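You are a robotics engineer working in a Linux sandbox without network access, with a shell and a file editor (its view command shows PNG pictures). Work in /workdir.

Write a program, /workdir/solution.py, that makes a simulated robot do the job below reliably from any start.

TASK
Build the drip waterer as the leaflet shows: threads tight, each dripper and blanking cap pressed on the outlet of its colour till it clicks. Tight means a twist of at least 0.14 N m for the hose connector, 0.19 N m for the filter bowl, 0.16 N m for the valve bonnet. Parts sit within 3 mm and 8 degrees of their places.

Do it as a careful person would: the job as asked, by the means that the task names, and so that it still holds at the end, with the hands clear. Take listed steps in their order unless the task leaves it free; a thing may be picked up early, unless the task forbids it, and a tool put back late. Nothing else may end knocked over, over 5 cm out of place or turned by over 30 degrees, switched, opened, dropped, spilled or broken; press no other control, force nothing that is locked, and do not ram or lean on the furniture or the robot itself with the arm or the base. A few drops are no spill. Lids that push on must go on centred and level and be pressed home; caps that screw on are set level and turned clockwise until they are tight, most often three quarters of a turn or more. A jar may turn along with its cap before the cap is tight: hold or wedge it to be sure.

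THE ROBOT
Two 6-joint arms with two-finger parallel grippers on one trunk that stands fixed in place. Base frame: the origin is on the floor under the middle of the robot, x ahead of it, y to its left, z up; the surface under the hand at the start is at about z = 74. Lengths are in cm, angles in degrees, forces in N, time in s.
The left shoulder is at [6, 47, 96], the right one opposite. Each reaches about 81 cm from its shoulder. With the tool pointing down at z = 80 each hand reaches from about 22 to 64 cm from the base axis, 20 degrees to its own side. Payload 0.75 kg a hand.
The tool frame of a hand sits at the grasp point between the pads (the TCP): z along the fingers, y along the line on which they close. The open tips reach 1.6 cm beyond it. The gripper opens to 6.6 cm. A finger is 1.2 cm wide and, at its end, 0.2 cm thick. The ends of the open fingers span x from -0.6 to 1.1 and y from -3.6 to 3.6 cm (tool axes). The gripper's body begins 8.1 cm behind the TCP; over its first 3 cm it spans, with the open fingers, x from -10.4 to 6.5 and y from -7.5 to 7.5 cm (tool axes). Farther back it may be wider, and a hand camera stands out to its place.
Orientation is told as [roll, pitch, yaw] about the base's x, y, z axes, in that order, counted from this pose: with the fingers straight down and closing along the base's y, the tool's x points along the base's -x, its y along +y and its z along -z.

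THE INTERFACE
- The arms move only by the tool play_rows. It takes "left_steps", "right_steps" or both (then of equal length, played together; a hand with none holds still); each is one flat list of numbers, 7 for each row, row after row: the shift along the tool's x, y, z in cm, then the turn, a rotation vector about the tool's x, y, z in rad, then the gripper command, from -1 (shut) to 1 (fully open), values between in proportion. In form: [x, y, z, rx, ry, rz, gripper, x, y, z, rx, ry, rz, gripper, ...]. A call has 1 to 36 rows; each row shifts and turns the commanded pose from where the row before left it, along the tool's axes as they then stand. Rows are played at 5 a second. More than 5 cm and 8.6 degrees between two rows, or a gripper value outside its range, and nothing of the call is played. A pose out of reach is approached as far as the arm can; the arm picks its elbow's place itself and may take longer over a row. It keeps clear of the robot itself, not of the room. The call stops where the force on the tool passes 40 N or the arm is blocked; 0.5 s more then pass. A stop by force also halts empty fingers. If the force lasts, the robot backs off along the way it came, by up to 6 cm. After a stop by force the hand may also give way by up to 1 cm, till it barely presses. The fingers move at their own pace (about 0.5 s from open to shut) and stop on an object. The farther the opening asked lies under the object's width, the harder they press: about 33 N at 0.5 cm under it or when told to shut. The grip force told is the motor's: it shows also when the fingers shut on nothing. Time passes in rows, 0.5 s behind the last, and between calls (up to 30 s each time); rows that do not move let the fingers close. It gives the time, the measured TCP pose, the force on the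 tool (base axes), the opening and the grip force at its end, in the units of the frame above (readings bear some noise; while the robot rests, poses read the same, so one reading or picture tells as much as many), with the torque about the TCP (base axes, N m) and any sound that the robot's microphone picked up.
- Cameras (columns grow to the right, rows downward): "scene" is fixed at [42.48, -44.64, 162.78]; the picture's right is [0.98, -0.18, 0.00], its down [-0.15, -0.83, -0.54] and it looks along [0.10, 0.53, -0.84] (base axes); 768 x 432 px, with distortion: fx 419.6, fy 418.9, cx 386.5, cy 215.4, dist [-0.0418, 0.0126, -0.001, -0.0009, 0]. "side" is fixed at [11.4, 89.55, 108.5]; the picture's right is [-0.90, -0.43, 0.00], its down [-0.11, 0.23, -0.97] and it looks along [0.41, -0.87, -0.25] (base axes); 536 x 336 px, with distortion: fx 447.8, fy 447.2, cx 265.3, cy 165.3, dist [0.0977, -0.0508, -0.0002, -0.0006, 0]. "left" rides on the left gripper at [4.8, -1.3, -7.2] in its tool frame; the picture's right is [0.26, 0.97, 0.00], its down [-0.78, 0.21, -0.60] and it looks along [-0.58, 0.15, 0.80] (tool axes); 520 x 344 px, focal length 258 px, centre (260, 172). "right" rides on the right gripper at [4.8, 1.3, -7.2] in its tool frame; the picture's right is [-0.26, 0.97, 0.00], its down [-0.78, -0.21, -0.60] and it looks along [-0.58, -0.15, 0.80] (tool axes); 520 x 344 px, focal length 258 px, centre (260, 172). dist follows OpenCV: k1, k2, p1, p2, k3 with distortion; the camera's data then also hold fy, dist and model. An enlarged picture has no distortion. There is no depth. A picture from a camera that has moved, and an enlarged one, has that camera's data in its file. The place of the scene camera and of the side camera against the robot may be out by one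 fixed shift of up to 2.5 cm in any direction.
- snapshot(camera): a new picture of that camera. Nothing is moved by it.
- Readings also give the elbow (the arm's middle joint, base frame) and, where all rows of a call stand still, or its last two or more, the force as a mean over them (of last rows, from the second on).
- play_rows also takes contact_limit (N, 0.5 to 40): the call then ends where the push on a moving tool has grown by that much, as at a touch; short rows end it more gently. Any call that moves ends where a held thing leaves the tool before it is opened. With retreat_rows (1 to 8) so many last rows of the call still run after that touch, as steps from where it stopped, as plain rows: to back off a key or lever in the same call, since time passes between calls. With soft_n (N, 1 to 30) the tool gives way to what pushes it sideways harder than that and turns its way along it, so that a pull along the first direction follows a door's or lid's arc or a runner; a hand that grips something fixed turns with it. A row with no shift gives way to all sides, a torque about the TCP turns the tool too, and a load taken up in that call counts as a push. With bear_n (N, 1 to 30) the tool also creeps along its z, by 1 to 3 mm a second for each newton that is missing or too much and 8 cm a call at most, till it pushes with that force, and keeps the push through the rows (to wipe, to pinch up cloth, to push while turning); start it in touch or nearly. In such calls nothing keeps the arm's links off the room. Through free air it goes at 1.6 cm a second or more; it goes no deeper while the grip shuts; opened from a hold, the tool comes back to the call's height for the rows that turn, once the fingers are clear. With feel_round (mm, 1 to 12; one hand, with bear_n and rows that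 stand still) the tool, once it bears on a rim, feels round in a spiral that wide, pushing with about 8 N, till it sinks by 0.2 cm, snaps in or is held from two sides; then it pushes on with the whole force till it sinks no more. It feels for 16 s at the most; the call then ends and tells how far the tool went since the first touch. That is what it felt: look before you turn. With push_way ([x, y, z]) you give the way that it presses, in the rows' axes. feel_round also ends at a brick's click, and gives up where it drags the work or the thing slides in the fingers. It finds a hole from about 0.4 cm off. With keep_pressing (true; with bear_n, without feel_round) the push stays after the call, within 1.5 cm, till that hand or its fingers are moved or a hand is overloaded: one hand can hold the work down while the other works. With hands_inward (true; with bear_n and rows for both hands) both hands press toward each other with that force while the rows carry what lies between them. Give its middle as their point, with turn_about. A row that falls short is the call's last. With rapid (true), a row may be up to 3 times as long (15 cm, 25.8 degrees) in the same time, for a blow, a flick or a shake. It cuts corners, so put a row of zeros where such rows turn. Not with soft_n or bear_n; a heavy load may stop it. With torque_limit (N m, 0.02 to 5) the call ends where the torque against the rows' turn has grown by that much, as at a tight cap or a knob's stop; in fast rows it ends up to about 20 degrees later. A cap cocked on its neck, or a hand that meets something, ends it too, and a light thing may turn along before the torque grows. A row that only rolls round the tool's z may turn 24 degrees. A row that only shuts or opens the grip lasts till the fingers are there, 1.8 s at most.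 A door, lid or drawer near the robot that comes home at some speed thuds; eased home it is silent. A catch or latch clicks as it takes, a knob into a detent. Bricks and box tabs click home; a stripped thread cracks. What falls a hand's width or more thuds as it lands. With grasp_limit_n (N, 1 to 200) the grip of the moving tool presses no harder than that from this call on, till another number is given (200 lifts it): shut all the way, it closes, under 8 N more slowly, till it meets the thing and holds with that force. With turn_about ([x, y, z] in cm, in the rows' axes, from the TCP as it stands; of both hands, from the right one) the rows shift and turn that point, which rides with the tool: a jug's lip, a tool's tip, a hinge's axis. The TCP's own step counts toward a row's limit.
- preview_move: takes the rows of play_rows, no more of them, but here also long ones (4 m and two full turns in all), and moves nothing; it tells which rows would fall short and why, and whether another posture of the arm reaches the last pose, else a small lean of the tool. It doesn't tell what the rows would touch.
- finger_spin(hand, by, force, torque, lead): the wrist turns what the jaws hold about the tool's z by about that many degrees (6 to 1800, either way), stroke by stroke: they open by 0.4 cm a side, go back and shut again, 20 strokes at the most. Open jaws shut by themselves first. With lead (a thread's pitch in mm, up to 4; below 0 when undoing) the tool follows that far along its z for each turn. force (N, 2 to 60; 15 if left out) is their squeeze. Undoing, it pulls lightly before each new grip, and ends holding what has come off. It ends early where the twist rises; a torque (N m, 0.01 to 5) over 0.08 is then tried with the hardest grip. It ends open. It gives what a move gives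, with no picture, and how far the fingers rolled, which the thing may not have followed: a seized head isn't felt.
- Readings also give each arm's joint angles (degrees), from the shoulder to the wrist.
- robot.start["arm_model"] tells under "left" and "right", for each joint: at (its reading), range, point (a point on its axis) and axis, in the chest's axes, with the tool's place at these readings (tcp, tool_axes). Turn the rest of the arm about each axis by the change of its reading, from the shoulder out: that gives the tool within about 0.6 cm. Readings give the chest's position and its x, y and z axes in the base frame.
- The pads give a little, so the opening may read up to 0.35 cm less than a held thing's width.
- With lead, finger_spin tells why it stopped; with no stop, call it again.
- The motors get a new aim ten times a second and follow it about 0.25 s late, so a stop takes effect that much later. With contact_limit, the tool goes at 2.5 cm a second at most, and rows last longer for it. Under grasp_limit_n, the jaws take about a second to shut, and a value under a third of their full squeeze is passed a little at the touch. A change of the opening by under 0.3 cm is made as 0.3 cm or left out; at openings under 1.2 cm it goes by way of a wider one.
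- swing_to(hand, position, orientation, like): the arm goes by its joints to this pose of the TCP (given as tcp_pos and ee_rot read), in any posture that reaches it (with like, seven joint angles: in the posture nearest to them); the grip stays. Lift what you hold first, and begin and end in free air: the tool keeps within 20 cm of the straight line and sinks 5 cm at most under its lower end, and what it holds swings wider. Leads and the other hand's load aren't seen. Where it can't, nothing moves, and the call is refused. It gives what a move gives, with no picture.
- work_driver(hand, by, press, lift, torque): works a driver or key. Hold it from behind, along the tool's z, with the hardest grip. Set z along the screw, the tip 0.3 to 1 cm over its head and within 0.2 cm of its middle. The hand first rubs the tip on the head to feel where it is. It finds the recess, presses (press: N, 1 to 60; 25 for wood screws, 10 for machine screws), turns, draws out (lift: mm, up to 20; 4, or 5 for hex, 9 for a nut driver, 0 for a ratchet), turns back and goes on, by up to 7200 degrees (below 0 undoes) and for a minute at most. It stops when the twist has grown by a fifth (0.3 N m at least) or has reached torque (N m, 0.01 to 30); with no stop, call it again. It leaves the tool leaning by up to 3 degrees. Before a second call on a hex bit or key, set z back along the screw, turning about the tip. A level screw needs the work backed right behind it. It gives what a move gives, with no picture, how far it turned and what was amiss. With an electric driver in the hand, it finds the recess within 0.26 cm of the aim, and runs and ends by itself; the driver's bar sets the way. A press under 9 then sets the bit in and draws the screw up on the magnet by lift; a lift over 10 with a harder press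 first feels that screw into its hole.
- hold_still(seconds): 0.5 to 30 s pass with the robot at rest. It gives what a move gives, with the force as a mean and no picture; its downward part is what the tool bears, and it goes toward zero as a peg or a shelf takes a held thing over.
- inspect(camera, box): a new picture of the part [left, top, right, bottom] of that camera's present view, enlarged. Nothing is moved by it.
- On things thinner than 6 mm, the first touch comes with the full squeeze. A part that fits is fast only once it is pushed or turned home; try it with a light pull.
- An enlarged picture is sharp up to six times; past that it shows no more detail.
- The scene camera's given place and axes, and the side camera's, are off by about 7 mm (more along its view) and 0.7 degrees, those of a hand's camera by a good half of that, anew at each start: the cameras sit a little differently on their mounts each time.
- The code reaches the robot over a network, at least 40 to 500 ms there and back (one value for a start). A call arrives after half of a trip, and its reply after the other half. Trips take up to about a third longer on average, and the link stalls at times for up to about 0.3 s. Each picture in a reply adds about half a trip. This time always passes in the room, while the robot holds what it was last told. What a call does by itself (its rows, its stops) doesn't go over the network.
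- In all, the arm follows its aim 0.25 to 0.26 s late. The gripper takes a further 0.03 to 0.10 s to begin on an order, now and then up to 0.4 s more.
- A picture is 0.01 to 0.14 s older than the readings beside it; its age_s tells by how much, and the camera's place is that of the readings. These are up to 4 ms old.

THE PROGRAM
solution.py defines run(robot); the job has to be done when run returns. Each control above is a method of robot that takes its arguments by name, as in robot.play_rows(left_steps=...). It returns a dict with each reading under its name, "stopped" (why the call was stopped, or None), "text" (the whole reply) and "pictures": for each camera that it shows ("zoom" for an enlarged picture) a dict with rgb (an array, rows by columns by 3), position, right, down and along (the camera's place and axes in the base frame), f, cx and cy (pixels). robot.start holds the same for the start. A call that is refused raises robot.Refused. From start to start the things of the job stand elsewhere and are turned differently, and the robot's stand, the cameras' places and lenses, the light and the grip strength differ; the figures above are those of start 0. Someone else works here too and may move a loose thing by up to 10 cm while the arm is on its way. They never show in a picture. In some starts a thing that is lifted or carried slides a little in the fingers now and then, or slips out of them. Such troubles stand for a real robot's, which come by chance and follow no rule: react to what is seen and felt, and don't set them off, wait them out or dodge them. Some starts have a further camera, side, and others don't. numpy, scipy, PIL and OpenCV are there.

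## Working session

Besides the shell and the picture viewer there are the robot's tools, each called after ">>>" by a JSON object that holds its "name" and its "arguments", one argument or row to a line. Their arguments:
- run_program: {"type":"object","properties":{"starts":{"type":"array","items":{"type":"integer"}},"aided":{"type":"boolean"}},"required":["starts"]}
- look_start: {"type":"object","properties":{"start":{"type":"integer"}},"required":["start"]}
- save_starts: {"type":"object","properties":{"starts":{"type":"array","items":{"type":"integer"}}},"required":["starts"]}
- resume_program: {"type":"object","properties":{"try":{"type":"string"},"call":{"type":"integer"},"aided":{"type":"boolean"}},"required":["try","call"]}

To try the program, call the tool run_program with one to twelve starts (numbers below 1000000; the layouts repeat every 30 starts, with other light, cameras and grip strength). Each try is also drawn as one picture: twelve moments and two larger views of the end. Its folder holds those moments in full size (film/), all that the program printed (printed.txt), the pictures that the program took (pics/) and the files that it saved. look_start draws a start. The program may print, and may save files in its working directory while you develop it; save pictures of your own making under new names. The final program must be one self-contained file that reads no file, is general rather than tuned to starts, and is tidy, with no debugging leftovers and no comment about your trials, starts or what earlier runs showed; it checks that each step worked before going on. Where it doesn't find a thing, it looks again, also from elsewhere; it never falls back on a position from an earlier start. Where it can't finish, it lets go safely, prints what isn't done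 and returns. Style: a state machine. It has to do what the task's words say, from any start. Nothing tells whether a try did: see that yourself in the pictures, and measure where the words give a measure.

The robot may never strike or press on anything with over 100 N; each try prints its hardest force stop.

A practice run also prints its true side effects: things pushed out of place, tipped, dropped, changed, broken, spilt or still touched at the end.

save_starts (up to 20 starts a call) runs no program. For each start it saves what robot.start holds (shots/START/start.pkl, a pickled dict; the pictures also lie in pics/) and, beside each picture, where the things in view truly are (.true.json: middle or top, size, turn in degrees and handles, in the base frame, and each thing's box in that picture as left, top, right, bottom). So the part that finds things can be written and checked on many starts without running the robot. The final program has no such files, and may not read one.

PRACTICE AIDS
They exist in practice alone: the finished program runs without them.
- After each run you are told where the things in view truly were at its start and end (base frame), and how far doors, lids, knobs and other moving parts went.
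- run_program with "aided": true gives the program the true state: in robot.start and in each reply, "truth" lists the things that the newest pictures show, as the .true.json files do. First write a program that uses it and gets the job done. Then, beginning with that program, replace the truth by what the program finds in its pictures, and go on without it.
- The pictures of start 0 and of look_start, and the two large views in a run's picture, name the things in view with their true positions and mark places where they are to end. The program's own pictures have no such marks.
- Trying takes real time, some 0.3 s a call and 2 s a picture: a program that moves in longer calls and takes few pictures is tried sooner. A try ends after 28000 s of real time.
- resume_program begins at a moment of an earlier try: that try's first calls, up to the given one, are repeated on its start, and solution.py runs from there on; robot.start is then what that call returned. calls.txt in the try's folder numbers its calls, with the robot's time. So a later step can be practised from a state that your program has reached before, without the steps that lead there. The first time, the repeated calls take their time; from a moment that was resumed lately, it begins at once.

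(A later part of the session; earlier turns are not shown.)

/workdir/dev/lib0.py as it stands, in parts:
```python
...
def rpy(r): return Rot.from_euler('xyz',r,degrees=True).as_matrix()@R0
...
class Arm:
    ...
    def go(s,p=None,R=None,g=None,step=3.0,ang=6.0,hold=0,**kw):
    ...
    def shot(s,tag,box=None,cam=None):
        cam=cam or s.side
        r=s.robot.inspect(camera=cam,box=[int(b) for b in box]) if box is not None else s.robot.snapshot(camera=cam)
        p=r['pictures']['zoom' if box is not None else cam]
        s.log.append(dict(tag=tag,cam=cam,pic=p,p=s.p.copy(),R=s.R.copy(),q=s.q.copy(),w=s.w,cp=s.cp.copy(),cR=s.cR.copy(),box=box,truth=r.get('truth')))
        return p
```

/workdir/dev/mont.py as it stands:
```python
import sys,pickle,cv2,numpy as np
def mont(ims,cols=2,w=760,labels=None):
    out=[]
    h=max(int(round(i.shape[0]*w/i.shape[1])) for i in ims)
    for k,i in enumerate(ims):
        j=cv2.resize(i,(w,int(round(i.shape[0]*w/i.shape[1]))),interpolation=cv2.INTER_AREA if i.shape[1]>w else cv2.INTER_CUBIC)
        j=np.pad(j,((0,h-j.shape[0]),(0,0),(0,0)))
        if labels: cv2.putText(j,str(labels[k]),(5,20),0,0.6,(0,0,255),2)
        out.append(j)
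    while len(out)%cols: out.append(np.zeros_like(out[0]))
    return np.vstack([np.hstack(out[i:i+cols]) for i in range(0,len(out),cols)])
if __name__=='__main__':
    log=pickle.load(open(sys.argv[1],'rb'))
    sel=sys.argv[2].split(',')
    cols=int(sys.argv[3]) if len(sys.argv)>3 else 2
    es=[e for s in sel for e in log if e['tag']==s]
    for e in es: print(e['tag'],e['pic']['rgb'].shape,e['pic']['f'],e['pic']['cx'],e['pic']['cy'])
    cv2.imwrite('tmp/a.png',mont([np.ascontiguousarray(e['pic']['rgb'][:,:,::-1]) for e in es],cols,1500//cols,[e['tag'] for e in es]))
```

View /workdir/tmp/a.png

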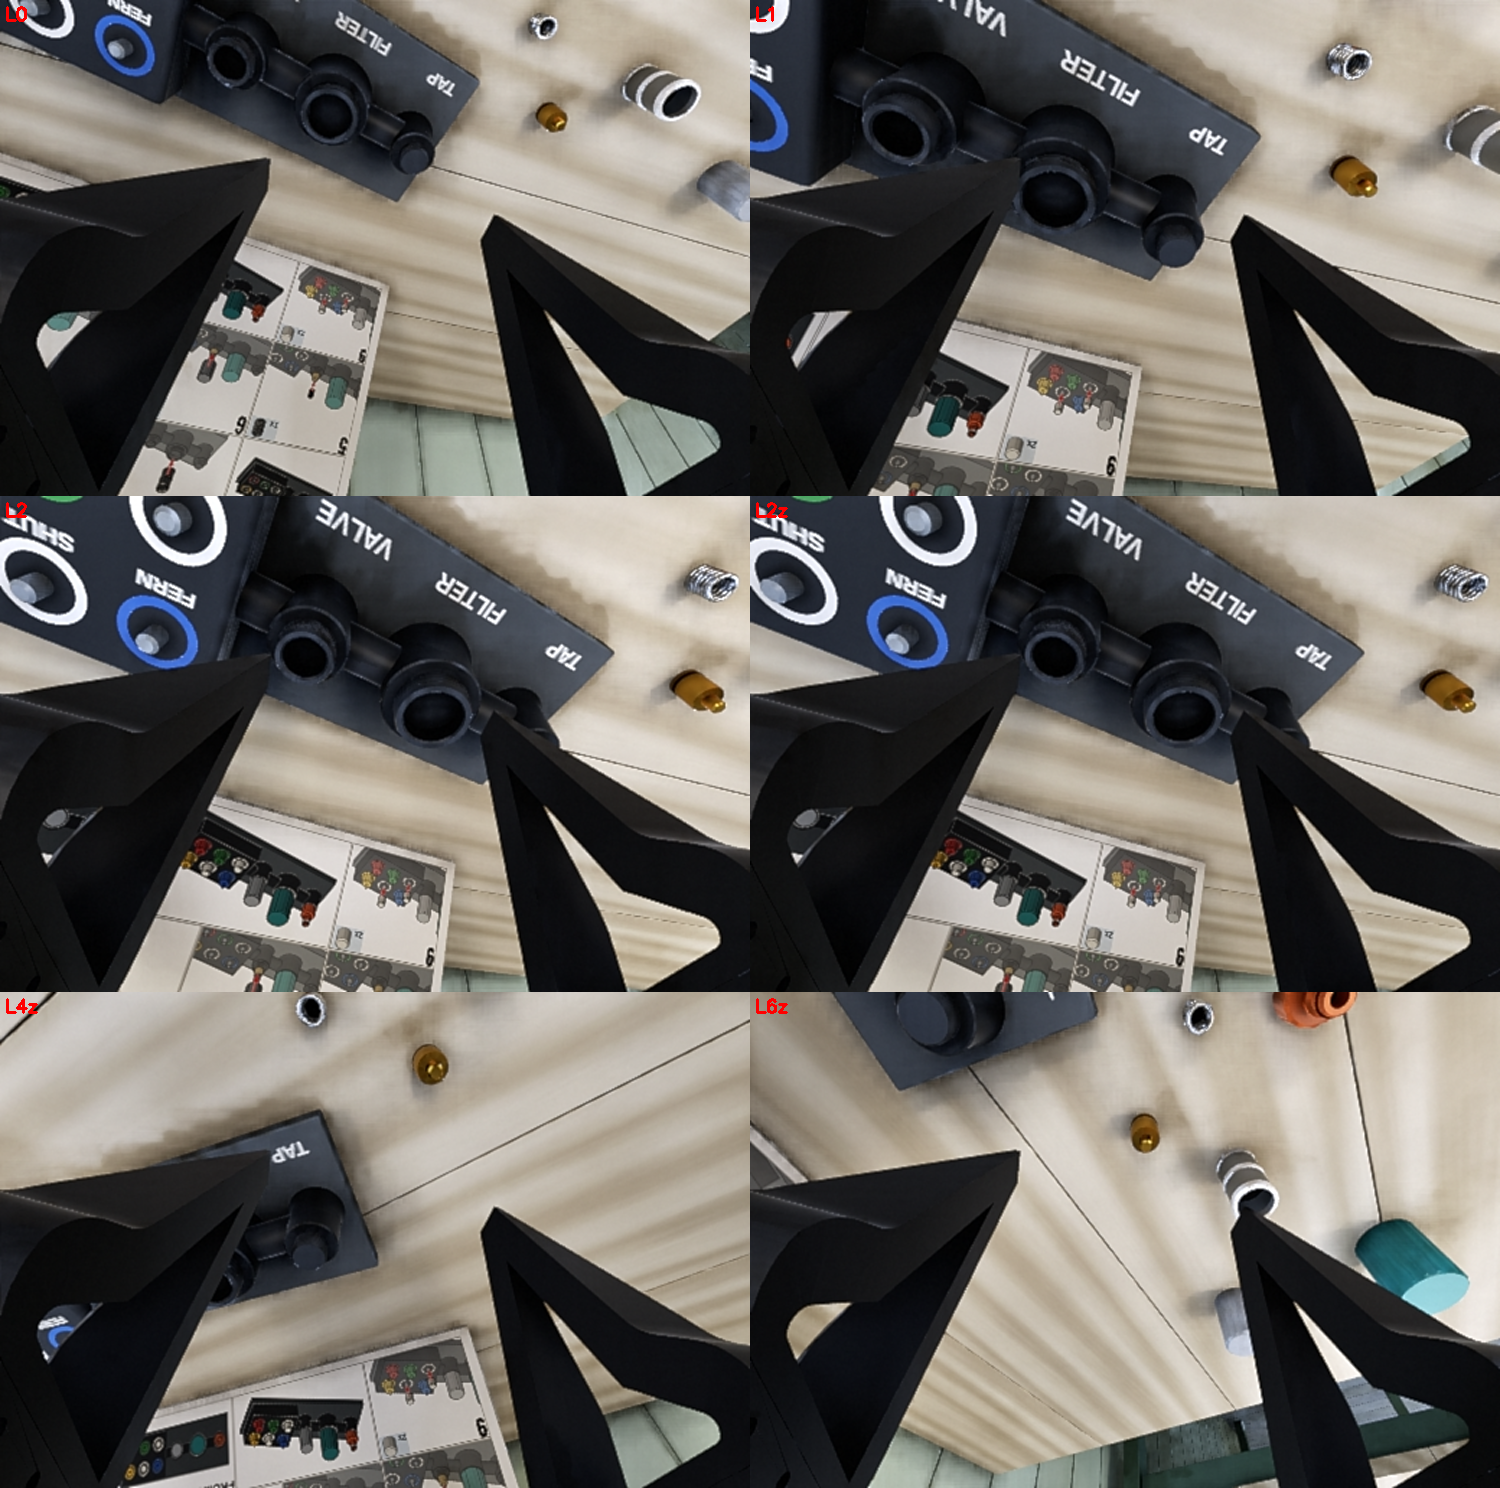

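```bash
cd /workdir; cat > tmp/t2.py <<'E'
import pickle,numpy as np
from scipy.spatial.transform import Rotation as Rot
np.set_printoptions(precision=3,suppress=True,linewidth=200)
for s in (0,5,13):
  d=pickle.load(open(f'shots/{s}/start.pkl','rb'))
  for side in ('left','right'):
    m=d['arm_model'][side]
    P=np.array(m['point']);A=np.array(m['axis']);at=np.radians(m['at'])
    # undo to zero
    pts=list(P.copy())+[np.array(m['tcp'])];ax=list(A.copy());R=np.array(m['tool_axes']).T
    for j in range(7):
        if j==2: continue
        a=ax[j]/np.linalg.norm(ax[j]);Q=Rot.from_rotvec(-a*at[j]).as_matrix();c=pts[j].copy()
        for k in range(j+1,8): pts[k]=c+Q@(pts[k]-c)
        for k in range(j+1,7): ax[k]=Q@ax[k]
        R=Q@R
    print(side,np.array(pts).round(2).tolist(),np.array(ax).round(2).tolist(),R.round(3).tolist())
E
python3 tmp/t2.py
```

```text
left [[6.0, 47.0, -4.8], [6.0, 47.0, 0.0], [6.0, 47.0, 0.0], [11.96, 47.0, 30.0], [11.96, 47.0, 50.0], [11.96, 46.99, 60.0], [11.96, 47.0, 70.48], [11.96, 47.0, 79.98]] [[0.0, 0.0, -1.0], [-0.0, 1.0, 0.0], [0.0, 0.0, 0.0], [-0.0, 1.0, -0.0], [-0.0, 0.0, -1.0], [-0.0, 1.0, -0.0], [0.0, 0.0, -1.0]] [[1.0, 0.001, -0.001], [-0.001, 1.0, -0.0], [0.001, 0.0, 1.0]]
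right [[6.0, -47.0, -4.81], [6.0, -47.0, 0.0], [6.0, -47.0, 0.0], [11.95, -47.0, 30.0], [11.96, -47.0, 50.0], [11.95, -47.0, 60.01], [11.96, -47.0, 70.49], [11.95, -47.0, 79.98]] [[0.0, 0.0, 1.0], [0.0, 1.0, 0.0], [0.0, 0.0, 0.0], [0.0, 1.0, 0.0], [-0.0, 0.0, 1.0], [0.0, 1.0, 0.0], [-0.0, 0.0, 1.0]] [[1.0, -0.001, -0.001], [0.001, 1.0, -0.0], [0.001, 0.0, 1.0]]
left [[6.0, 47.0, -4.8], [6.0, 47.0, -0.0], [6.0, 47.0, -0.0], [11.95, 47.0, 30.0], [11.95, 47.0, 50.01], [11.95, 47.0, 60.0], [11.94, 47.0, 70.48], [11.93, 47.01, 79.98]] [[0.0, 0.0, -1.0], [-0.0, 1.0, 0.0], [0.0, 0.0, 0.0], [-0.0, 1.0, -0.0], [-0.0, -0.0, -1.0], [-0.0, 1.0, -0.0], [0.0, -0.0, -1.0]] [[1.0, 0.001, -0.001], [-0.001, 1.0, 0.0], [0.001, -0.0, 1.0]]
right [[6.0, -47.0, -4.81], [6.0, -47.0, 0.0], [6.0, -47.0, 0.0], [11.96, -47.0, 29.99], [11.95, -47.0, 50.0], [11.95, -47.0, 60.0], [11.96, -47.01, 70.47], [11.95, -47.01, 79.97]] [[0.0, 0.0, 1.0], [-0.0, 1.0, 0.0], [0.0, 0.0, 0.0], [-0.0, 1.0, -0.0], [-0.0, -0.0, 1.0], [-0.0, 1.0, 0.0], [0.0, -0.0, 1.0]] [[1.0, -0.001, -0.001], [0.001, 1.0, -0.0], [0.001, 0.0, 1.0]]
left [[6.0, 47.0, -4.81], [6.0, 47.0, 0.0], [6.0, 47.0, 0.0], [11.96, 47.0, 30.0], [11.96, 47.0, 50.0], [11.96, 47.0, 59.99], [11.96, 47.01, 70.46], [11.95, 47.01, 79.96]] [[0.0, 0.0, -1.0], [0.0, 1.0, 0.0], [0.0, 0.0, 0.0], [0.0, 1.0, -0.0], [0.0, -0.0, -1.0], [0.0, 1.0, -0.0], [-0.0, -0.0, -1.0]] [[1.0, 0.001, -0.001], [-0.001, 1.0, 0.0], [0.001, -0.0, 1.0]]
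right [[6.0, -47.0, -4.8], [6.0, -47.0, 0.0], [6.0, -47.0, 0.0], [11.95, -47.0, 30.0], [11.96, -47.0, 50.0], [11.95, -47.0, 60.01], [11.95, -47.0, 70.48], [11.94, -47.01, 79.98]] [[0.0, 0.0, 1.0], [0.0, 1.0, 0.0], [0.0, 0.0, 0.0], [0.0, 1.0, -0.0], [-0.0, 0.0, 1.0], [0.0, 1.0, -0.0], [0.0, -0.0, 1.0]] [[1.0, -0.001, -0.001], [0.001, 1.0, -0.0], [0.001, -0.0, 1.0]]
```

```bash
cd /workdir; cat dev/lib0.py > solution.py; cat >> solution.py <<'E'
def proj(c,X):
    d=np.array(X,float)-c['position']; z=d@c['along']
    return np.array([c['cx']+c['f']*(d@c['right'])/z,c['cy']+c['f']*(d@c['down'])/z]),z
def run(robot):
    log=[]
    L=Arm(robot,'left',log); Rr=Arm(robot,'right',log)
    Rr.go([25,-35,115],rpy([0,0,0])); L.go([25,35,115],rpy([0,0,0]))
    tr={}
    for t in robot.start['truth']: tr[t['name']]=t
    m=tr['drip manifold']; a=np.radians(m['yaw']); u=np.array([np.cos(a),np.sin(a),0])
    for cam in ('scene','side'):
        c=robot.start['pictures'][cam]; H,W=c['rgb'].shape[:2]
        def z(tag,X,w):
            px,d=proj(c,X); h=max(w*c['f']/d/2,W/12); v=h*H/W
            b=[px[0]-h,px[1]-v,px[0]+h,px[1]+v]
            b=np.clip(b,0,[W,H,W,H])
            if b[2]-b[0]>20 and b[3]-b[1]>20: L.shot(cam+tag,b,cam)
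        z('M',m['centre'],45)
        for k,s in enumerate((-11,0,11)): z(f'M{k}',np.array(m['centre'])+s*u,20)
        if cam=='side':
            for n in ('filter screen','valve piston','valve spring','filter bowl','valve bonnet','hose connector','red dripper','blanking cap'):
                if n in tr: z(n.split()[1],tr[n]['centre'],10)
    pickle.dump(log,open('log.pkl','wb'))
E
```

```text
(no output)
```

>>> {"name": "run_program", "arguments": {
  "starts": [10,1,2,14],
  "aided": true
}}

```text
start 10: the program ran to its end; ended at 10 s after 18 calls; force stops 0; side effects: none; picture: runs/005_start10/film.png
truly, at the start (base frame, cm): drip manifold middle [57.0, 9.7, 77.5], turned -102.0 degrees; filter screen middle [51.1, 41.0, 76.6], turned -79.0 degrees; valve piston middle [55.4, 35.1, 75.7], turned -60.0 degrees; valve spring middle [49.9, 30.8, 75.0], turned -95.0 degrees; filter bowl middle [42.5, 54.3, 77.1], turned -124.0 degrees; valve bonnet middle [56.1, 54.7, 76.5], turned -55.0 degrees; hose connector middle [44.3, 32.7, 76.1], turned -57.0 degrees; blue dripper middle [62.6, -12.8, 75.5], turned -100.0 degrees; yellow dripper middle [45.6, -11.9, 75.5], turned -64.0 degrees; green dripper middle [44.4, -24.3, 75.5], turned -85.0 degrees; red dripper middle [50.4, -22.0, 75.5], turned -77.0 degrees; blanking cap middle [55.3, -16.2, 74.9], turned -72.0 degrees; blanking cap middle [54.8, -35.7, 74.9], turned -56.0 degrees
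truly, at the end (base frame, cm): drip manifold middle [57.0, 9.7, 77.5], turned -102.0 degrees; filter screen middle [51.1, 41.0, 76.6], turned -79.0 degrees; valve piston middle [55.4, 35.1, 75.7], turned -60.0 degrees; valve spring middle [49.9, 30.8, 75.0], turned -95.0 degrees; filter bowl middle [42.5, 54.3, 77.1], turned -124.0 degrees; valve bonnet middle [56.1, 54.7, 76.5], turned -55.0 degrees; hose connector middle [44.3, 32.7, 76.1], turned -57.0 degrees; blue dripper middle [62.6, -12.8, 75.5], turned -100.0 degrees; yellow dripper middle [45.6, -11.9, 75.5], turned -64.0 degrees; green dripper middle [44.4, -24.3, 75.5], turned -85.0 degrees; red dripper middle [50.4, -22.0, 75.5], turned -77.0 degrees; blanking cap middle [55.3, -16.2, 74.9], turned -72.0 degrees; blanking cap middle [54.8, -35.7, 74.9], turned -56.0 degrees
right t 2.5 cmd [ 25. -35. 115.] [0. 0. 0.] err [ 0.29  0.12 -0.1 ] [0.3 0.2 0.1] F [5.5 3.7 5.9] w 6.61 None [] 1.8
left t 5.2 cmd [ 25.  35. 115.] [0. 0. 0.] err [ 0.19  0.01 -0.59] [ 0.3  0.7 -0.2] F [-0.1 -1.2 -6. ] w 6.61 None [] 2.1

start 1: the program ran to its end; ended at 10 s after 18 calls; force stops 0; side effects: none; picture: runs/005_start1/film.png
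truly, at the start (base frame, cm): drip manifold middle [53.2, 12.4, 77.5], turned -106.0 degrees; filter screen middle [60.9, 34.6, 76.6], turned -76.0 degrees; valve piston middle [70.0, 36.2, 75.7], turned -57.0 degrees; valve spring middle [55.8, 43.5, 75.0], turned -94.0 degrees; filter bowl middle [39.8, 48.7, 77.1], turned -71.0 degrees; valve bonnet middle [72.2, 49.7, 76.5], turned -107.0 degrees; hose connector middle [37.9, 29.4, 76.1], turned -77.0 degrees; blue dripper middle [62.4, -9.5, 75.5], turned -127.0 degrees; yellow dripper middle [53.9, -9.7, 75.5], turned -115.0 degrees; green dripper middle [64.0, -28.8, 75.5], turned -102.0 degrees; red dripper middle [48.3, -14.6, 75.5], turned -57.0 degrees; blanking cap middle [52.6, -15.8, 74.9], turned -101.0 degrees; blanking cap middle [50.9, -22.4, 74.9], turned -69.0 degrees
truly, at the end (base frame, cm): drip manifold middle [53.2, 12.4, 77.5], turned -106.0 degrees; filter screen middle [60.9, 34.6, 76.6], turned -76.0 degrees; valve piston middle [70.0, 36.2, 75.7], turned -57.0 degrees; valve spring middle [55.8, 43.5, 75.0], turned -94.0 degrees; filter bowl middle [39.8, 48.7, 77.1], turned -71.0 degrees; valve bonnet middle [72.2, 49.7, 76.5], turned -107.0 degrees; hose connector middle [37.9, 29.4, 76.1], turned -77.0 degrees; blue dripper middle [62.4, -9.5, 75.5], turned -127.0 degrees; yellow dripper middle [53.9, -9.7, 75.5], turned -115.0 degrees; green dripper middle [64.0, -28.8, 75.5], turned -102.0 degrees; red dripper middle [48.3, -14.6, 75.5], turned -57.0 degrees; blanking cap middle [52.6, -15.8, 74.9], turned -101.0 degrees; blanking cap middle [50.9, -22.4, 74.9], turned -69.0 degrees
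right t 2.6 cmd [ 25. -35. 115.] [0. 0. 0.] err [ 0.32  0.25 -0.06] [ 0.5  0.3 -0.2] F [5.5 4.5 6. ] w 6.6 None [] 2.0
left t 5.0 cmd [ 25.  35. 115.] [0. 0. 0.] err [ 0.25 -0.08 -0.17] [-0.3 -0.1  0.1] F [ 5.4 -4.1  3.7] w 6.6 None [] 1.8

start 2: the program ran to its end; ended at 7 s after 18 calls; force stops 0; side effects: none; picture: runs/005_start2/film.png
truly, at the start (base frame, cm): drip manifold middle [51.2, 9.6, 77.5], turned -89.0 degrees; filter screen middle [37.4, 35.7, 76.6], turned -84.0 degrees; valve piston middle [67.4, 31.6, 75.7], turned -56.0 degrees; valve spring middle [54.5, 41.6, 75.0], turned -55.0 degrees; filter bowl middle [52.9, 49.8, 77.1], turned -105.0 degrees; valve bonnet middle [65.1, 51.5, 76.5], turned -92.0 degrees; hose connector middle [46.9, 36.9, 76.1], turned -118.0 degrees; blue dripper middle [59.4, -22.1, 75.5], turned -108.0 degrees; yellow dripper middle [48.2, -13.4, 75.5], turned -118.0 degrees; green dripper middle [47.6, -28.2, 75.5], turned -120.0 degrees; red dripper middle [41.5, -11.4, 75.5], turned -67.0 degrees; blanking cap middle [55.8, -17.4, 74.9], turned -102.0 degrees; blanking cap middle [55.2, -31.1, 74.9], turned -73.0 degrees
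truly, at the end (base frame, cm): drip manifold middle [51.2, 9.6, 77.5], turned -89.0 degrees; filter screen middle [37.4, 35.7, 76.6], turned -84.0 degrees; valve piston middle [67.4, 31.6, 75.7], turned -56.0 degrees; valve spring middle [54.5, 41.6, 75.0], turned -55.0 degrees; filter bowl middle [52.9, 49.8, 77.1], turned -105.0 degrees; valve bonnet middle [65.1, 51.5, 76.5], turned -92.0 degrees; hose connector middle [46.9, 36.9, 76.1], turned -118.0 degrees; blue dripper middle [59.4, -22.1, 75.5], turned -108.0 degrees; yellow dripper middle [48.2, -13.4, 75.5], turned -118.0 degrees; green dripper middle [47.6, -28.2, 75.5], turned -120.0 degrees; red dripper middle [41.5, -11.4, 75.5], turned -67.0 degrees; blanking cap middle [55.8, -17.4, 74.9], turned -102.0 degrees; blanking cap middle [55.2, -31.1, 74.9], turned -73.0 degrees
right t 3.0 cmd [ 25. -35. 115.] [0. 0. 0.] err [ 0.18  0.1  -0.5 ] [-0.2  0.6  0.2] F [ 0.9  0.7 -4.6] w 6.59 None [] 2.1
left t 5.0 cmd [ 25.  35. 115.] [0. 0. 0.] err [ 0.21 -0.3  -0.11] [ 0.1 -0.1 -0.2] F [ 4.1 -2.9  5.6] w 6.59 None [] 1.5

start 14: the program ran to its end; ended at 7 s after 18 calls; force stops 0; side effects: none; picture: runs/005_start14/film.png
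truly, at the start (base frame, cm): drip manifold middle [60.2, 9.1, 77.5], turned -88.0 degrees; filter screen middle [45.5, 42.8, 76.6], turned -117.0 degrees; valve piston middle [54.5, 32.9, 75.7], turned -56.0 degrees; valve spring middle [50.9, 43.1, 75.0], turned -72.0 degrees; filter bowl middle [47.5, 51.5, 77.1], turned -76.0 degrees; valve bonnet middle [63.8, 41.8, 76.5], turned -69.0 degrees; hose connector middle [39.8, 32.7, 76.1], turned -129.0 degrees; blue dripper middle [63.4, -21.4, 75.5], turned -118.0 degrees; yellow dripper middle [40.5, -4.6, 75.5], turned -72.0 degrees; green dripper middle [50.2, -17.5, 75.5], turned -88.0 degrees; red dripper middle [52.3, -26.7, 75.5], turned -63.0 degrees; blanking cap middle [45.8, -10.8, 74.9], turned -66.0 degrees; blanking cap middle [52.1, -21.9, 74.9], turned -111.0 degrees
truly, at the end (base frame, cm): drip manifold middle [60.2, 9.1, 77.5], turned -88.0 degrees; filter screen middle [45.5, 42.8, 76.6], turned -117.0 degrees; valve piston middle [54.5, 32.9, 75.7], turned -56.0 degrees; valve spring middle [50.9, 43.1, 75.0], turned -72.0 degrees; filter bowl middle [47.5, 51.5, 77.1], turned -76.0 degrees; valve bonnet middle [63.8, 41.8, 76.5], turned -69.0 degrees; hose connector middle [39.8, 32.7, 76.1], turned -129.0 degrees; blue dripper middle [63.4, -21.4, 75.5], turned -118.0 degrees; yellow dripper middle [40.5, -4.6, 75.5], turned -72.0 degrees; green dripper middle [50.2, -17.5, 75.5], turned -88.0 degrees; red dripper middle [52.3, -26.7, 75.5], turned -63.0 degrees; blanking cap middle [45.8, -10.8, 74.9], turned -66.0 degrees; blanking cap middle [52.1, -21.9, 74.9], turned -111.0 degrees
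right t 2.8 cmd [ 25. -35. 115.] [0. 0. 0.] err [ 0.08  0.24 -0.28] [ 0.3 -0.3  0.1] F [5.2 3.5 4.3] w 6.6 None [] 1.9
left t 4.8 cmd [ 25.  35. 115.] [0. 0. 0.] err [0.1  0.02 0.05] [-0.1 -0.2 -0.1] F [ 3.8 -3.4  3.9] w 6.6 None [] 1.6
```

```bash
cd /workdir; ls runs; python3 -c "
import pickle
for s in range(30):
    d=pickle.load(open(f'shots/{s}/start.pkl','rb')); print(s,d['pictures']['side']['position'],end='; ')
"
```

```text
003_start10
004_start10
005_start1
005_start10
005_start14
005_start2
0 [ 11.4   89.55 108.5 ]; 1 [-21.87 -47.56 115.9 ]; 2 [ 16.36  92.85 108.42]; 3 [ 11.77 -70.9  117.9 ]; 4 [ 31.59 -76.57 115.24]; 5 [ 35.12 -71.82 109.49]; 6 [ 10.99 -67.99 118.91]; 7 [-13.7  -39.11 115.06]; 8 [ 24.63 -73.05 120.99]; 9 [  1.65  84.4  106.88]; 10 [-23.   -38.83 126.35]; 11 [  13.78 -102.63  128.79]; 12 [  15.04 -111.59  111.56]; 13 [-17.07 -36.63 120.15]; 14 [ 14.85  85.41 127.61]; 15 [  6.08 119.68 127.43]; 16 [ -4.59  78.48 127.25]; 17 [ 14.11 -62.63 121.05]; 18 [ 14.3  100.14 118.21]; 19 [-30.98 -31.99 105.99]; 20 [ -8.62 -95.05 133.08]; 21 [-20.15 -28.74 127.26]; 22 [-29.37 -29.5  115.18]; 23 [  29.58 -148.8   120.4 ]; 24 [  1.45  81.3  110.52]; 25 [ -3.    76.44 128.78]; 26 [ -7.02  86.68 122.46]; 27 [ 16.28  24.78 176.97]; 28 [ 37.56 -79.8  116.  ]; 29 [  13.57 -107.02  118.97]; 
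```

```bash
cd /workdir; python3 dev/mont.py runs/005_start2/log.pkl sideM,sideM0,sideM1,sideM2,sidescreen,sidepiston,sidespring,sidebowl,sidebonnet,sideconnector,sidedripper,sidecap 3; cp tmp/a.png tmp/b.png;  python3 dev/mont.py runs/005_start14/log.pkl sceneM,sceneM0,sceneM1,sceneM2 2
```

```text
sideM (332, 536, 3) 1129.0 220.2 78.8
sideM0 (332, 536, 3) 2256.5 281.9 -94.1
sideM1 (332, 536, 3) 2480.7 161.8 -26.3
sideM2 (332, 536, 3) 2650.1 51.3 43.3
sidescreen (332, 536, 3) 2677.4 52.5 -456.7
sidepiston (332, 536, 3) 2654.0 900.3 -227.1
sidespring (332, 536, 3) 2665.6 749.8 -470.1
sidebowl (332, 536, 3) 2669.6 904.6 -557.3
sidebonnet (332, 536, 3) 2669.6 1340.3 -500.0
sideconnector (332, 536, 3) 2681.3 409.6 -422.2
sidedripper (332, 536, 3) 2654.0 -257.3 31.3
sidecap (332, 536, 3) 2654.0 -87.6 161.7
sceneM (435, 768, 3) 1724.0 549.8 159.3
sceneM0 (435, 768, 3) 3159.4 386.6 -62.9
sceneM1 (435, 768, 3) 3157.4 686.9 111.5
sceneM2 (435, 768, 3) 3151.3 980.0 279.7
```

View /workdir/tmp/b.png

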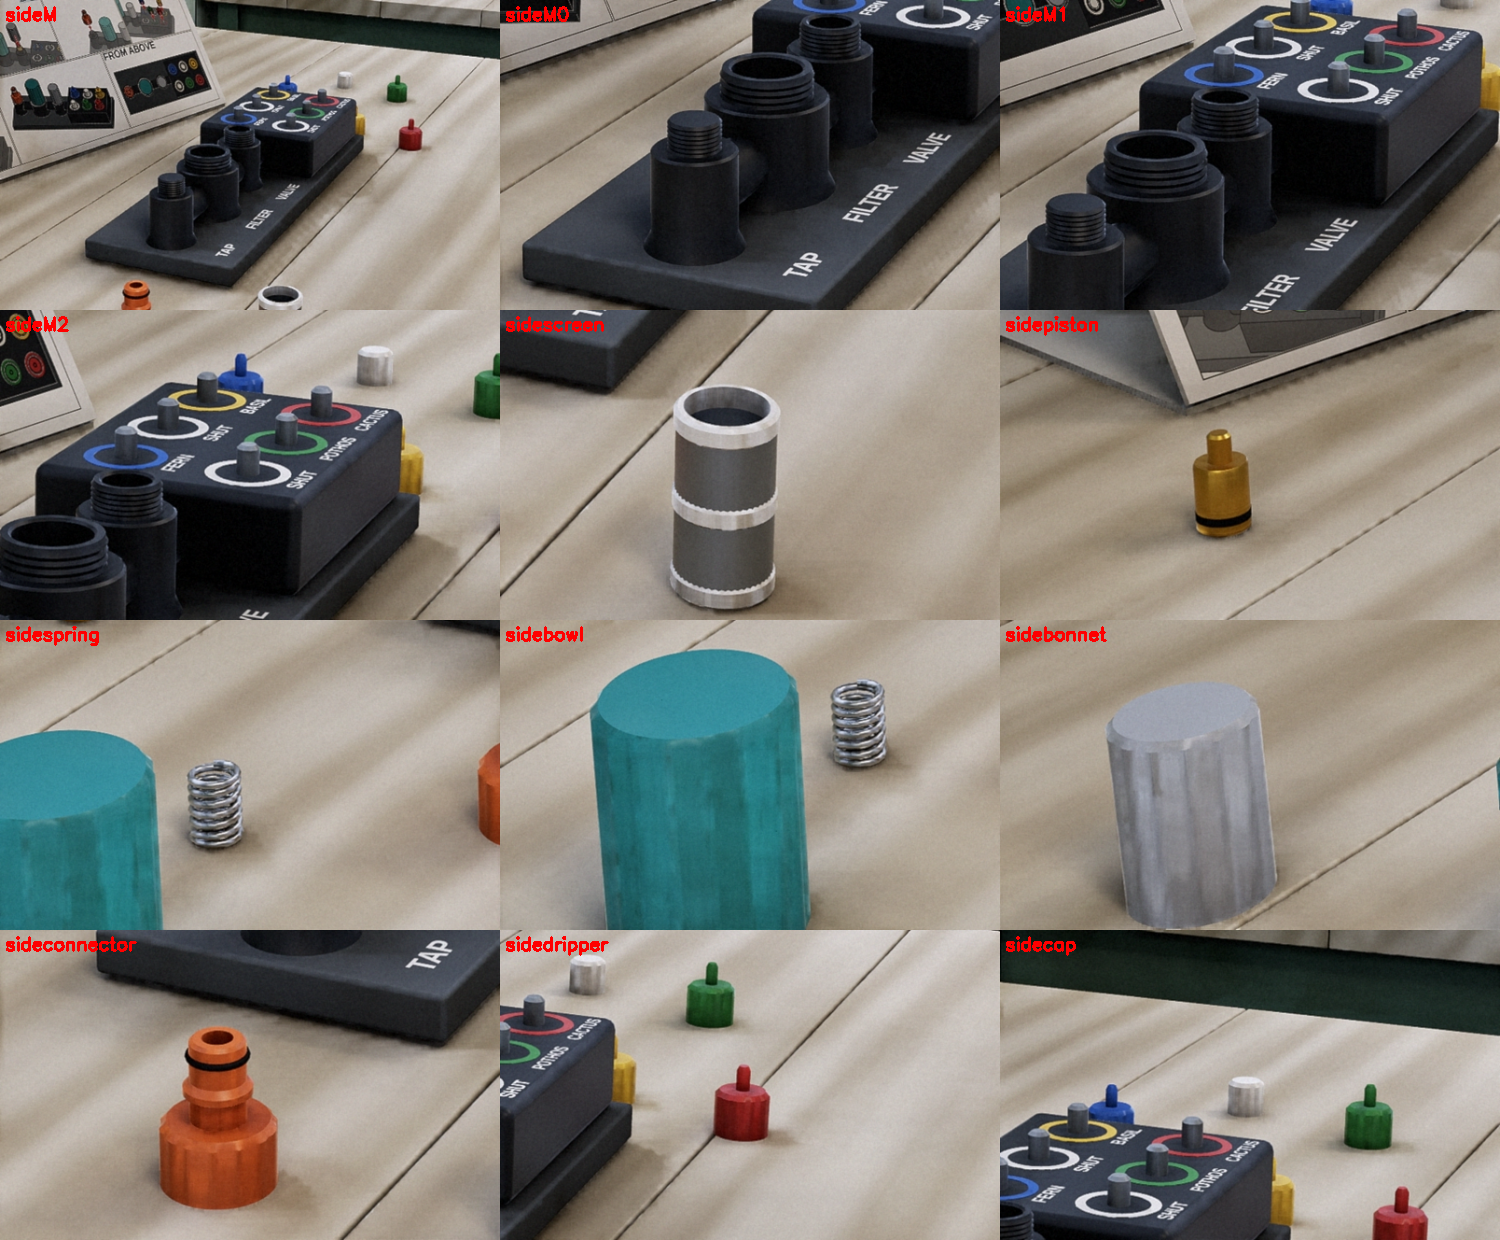

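View /workdir/tmp/a.png

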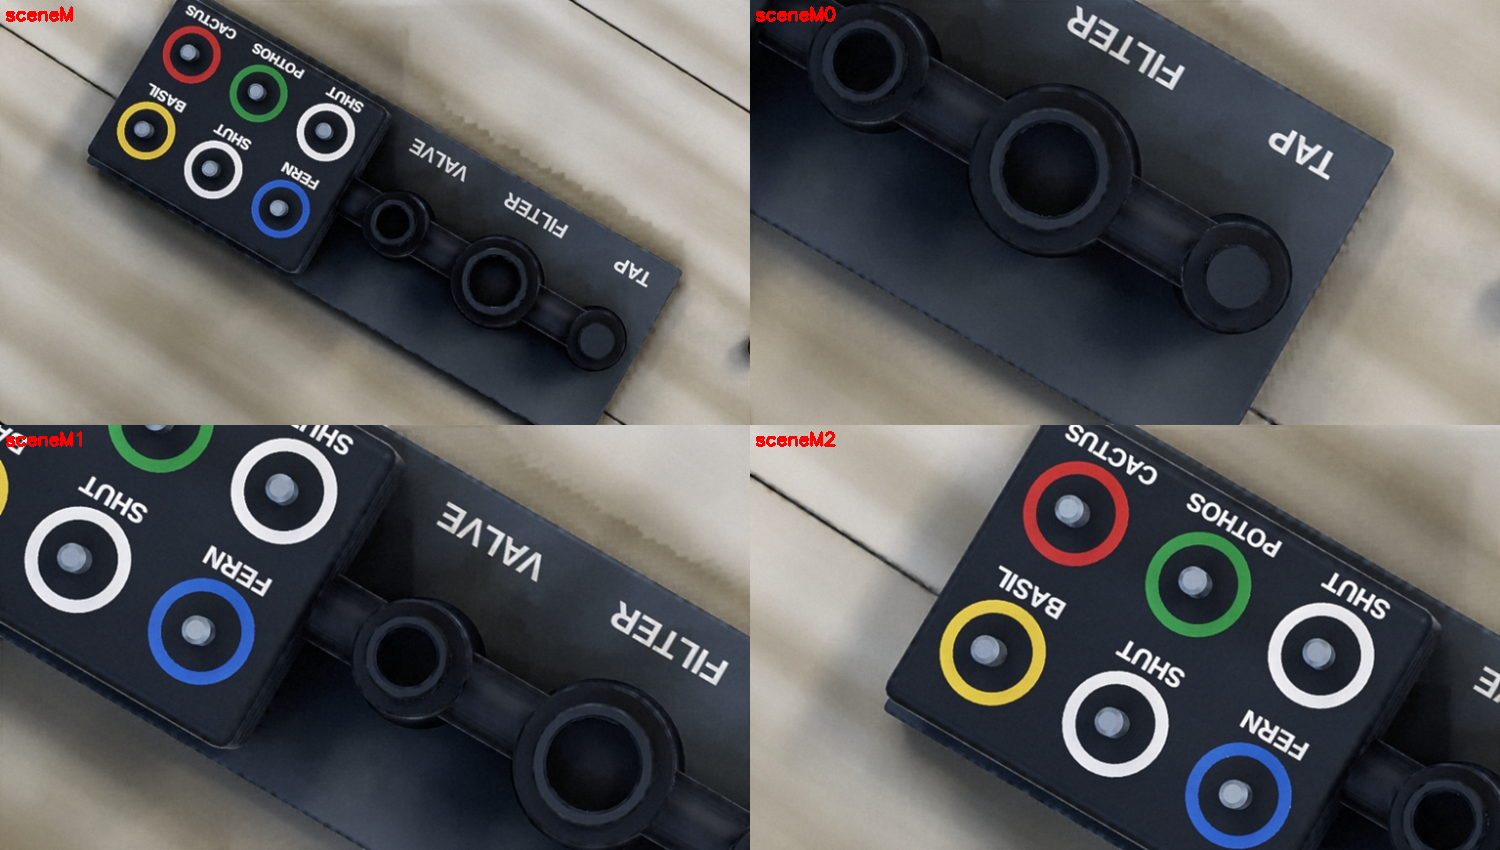

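```bash
cd /workdir; cat > dev/geo.py <<'E'
import numpy as np, cv2, pickle
from scipy.spatial.transform import Rotation as Rot
np.set_printoptions(precision=3,suppress=True,linewidth=200)
def T_of(R,p):
    T=np.eye(4);T[:3,:3]=R;T[:3,3]=p;return T
def camT(c):
    R=np.array([c['right'],c['down'],c['along']],float).T
    u,_,v=np.linalg.svd(R);return T_of(u@v,c['position'])
def expT(x): return T_of(Rot.from_rotvec(x[:3]).as_matrix(),x[3:6])
def tf(T,X): return np.asarray(X)@T[:3,:3].T+T[:3,3]
def proj(c,Tcm,X):
    Y=tf(Tcm,X);return np.stack([c['cx']+c['f']*Y[...,0]/Y[...,2],c['cy']+c['f']*Y[...,1]/Y[...,2]],-1)
def manT(truth):
    m=[t for t in truth if t['name']=='drip manifold'][0]
    return T_of(Rot.from_euler('z',m['yaw'],degrees=True).as_matrix(),[m['centre'][0],m['centre'][1],74])
def rect(c,Tcm,z,u0,u1,v0,v1,s=40,off=-0.5):
    U,V=np.meshgrid(np.arange(u0,u1,1/s),np.arange(v1,v0,-1/s))
    p=(proj(c,Tcm,np.stack([U,V,0*U+z],-1))+off).astype(np.float32)
    return cv2.remap(c['rgb'],p[...,0],p[...,1],cv2.INTER_CUBIC)
def gam(im,g=0.55): return (255*(im/255.)**g).astype(np.uint8)
E
cat > tmp/t3.py <<'E'
import sys;sys.path.insert(0,'dev')
from geo import *
log=pickle.load(open('runs/005_start14/log.pkl','rb'))
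e=[e for e in log if e['tag']=='sceneM'][0];c=e['pic']
Tcm=np.linalg.inv(camT(c))@manT(e['truth'])
out=[]
for z in (1.4,5.5):
    im=gam(rect(c,Tcm,z,-19,19,-8,8)).copy()
    for u in range(-18,19,2):
        cv2.line(im,(int((u+19)*40),0),(int((u+19)*40),640),(0,255,255),1); cv2.putText(im,str(u),(int((u+19)*40),15),0,.5,(255,0,0),1)
    for v in range(-6,8,2):
        cv2.line(im,(0,int((8-v)*40)),(1520,int((8-v)*40)),(0,255,255),1); cv2.putText(im,str(v),(0,int((8-v)*40)),0,.5,(255,0,0),1)
    out.append(im)
cv2.imwrite('tmp/a.png',np.vstack(out)[:,:,::-1])
E
python3 tmp/t3.py
```

```text
(no output)
```

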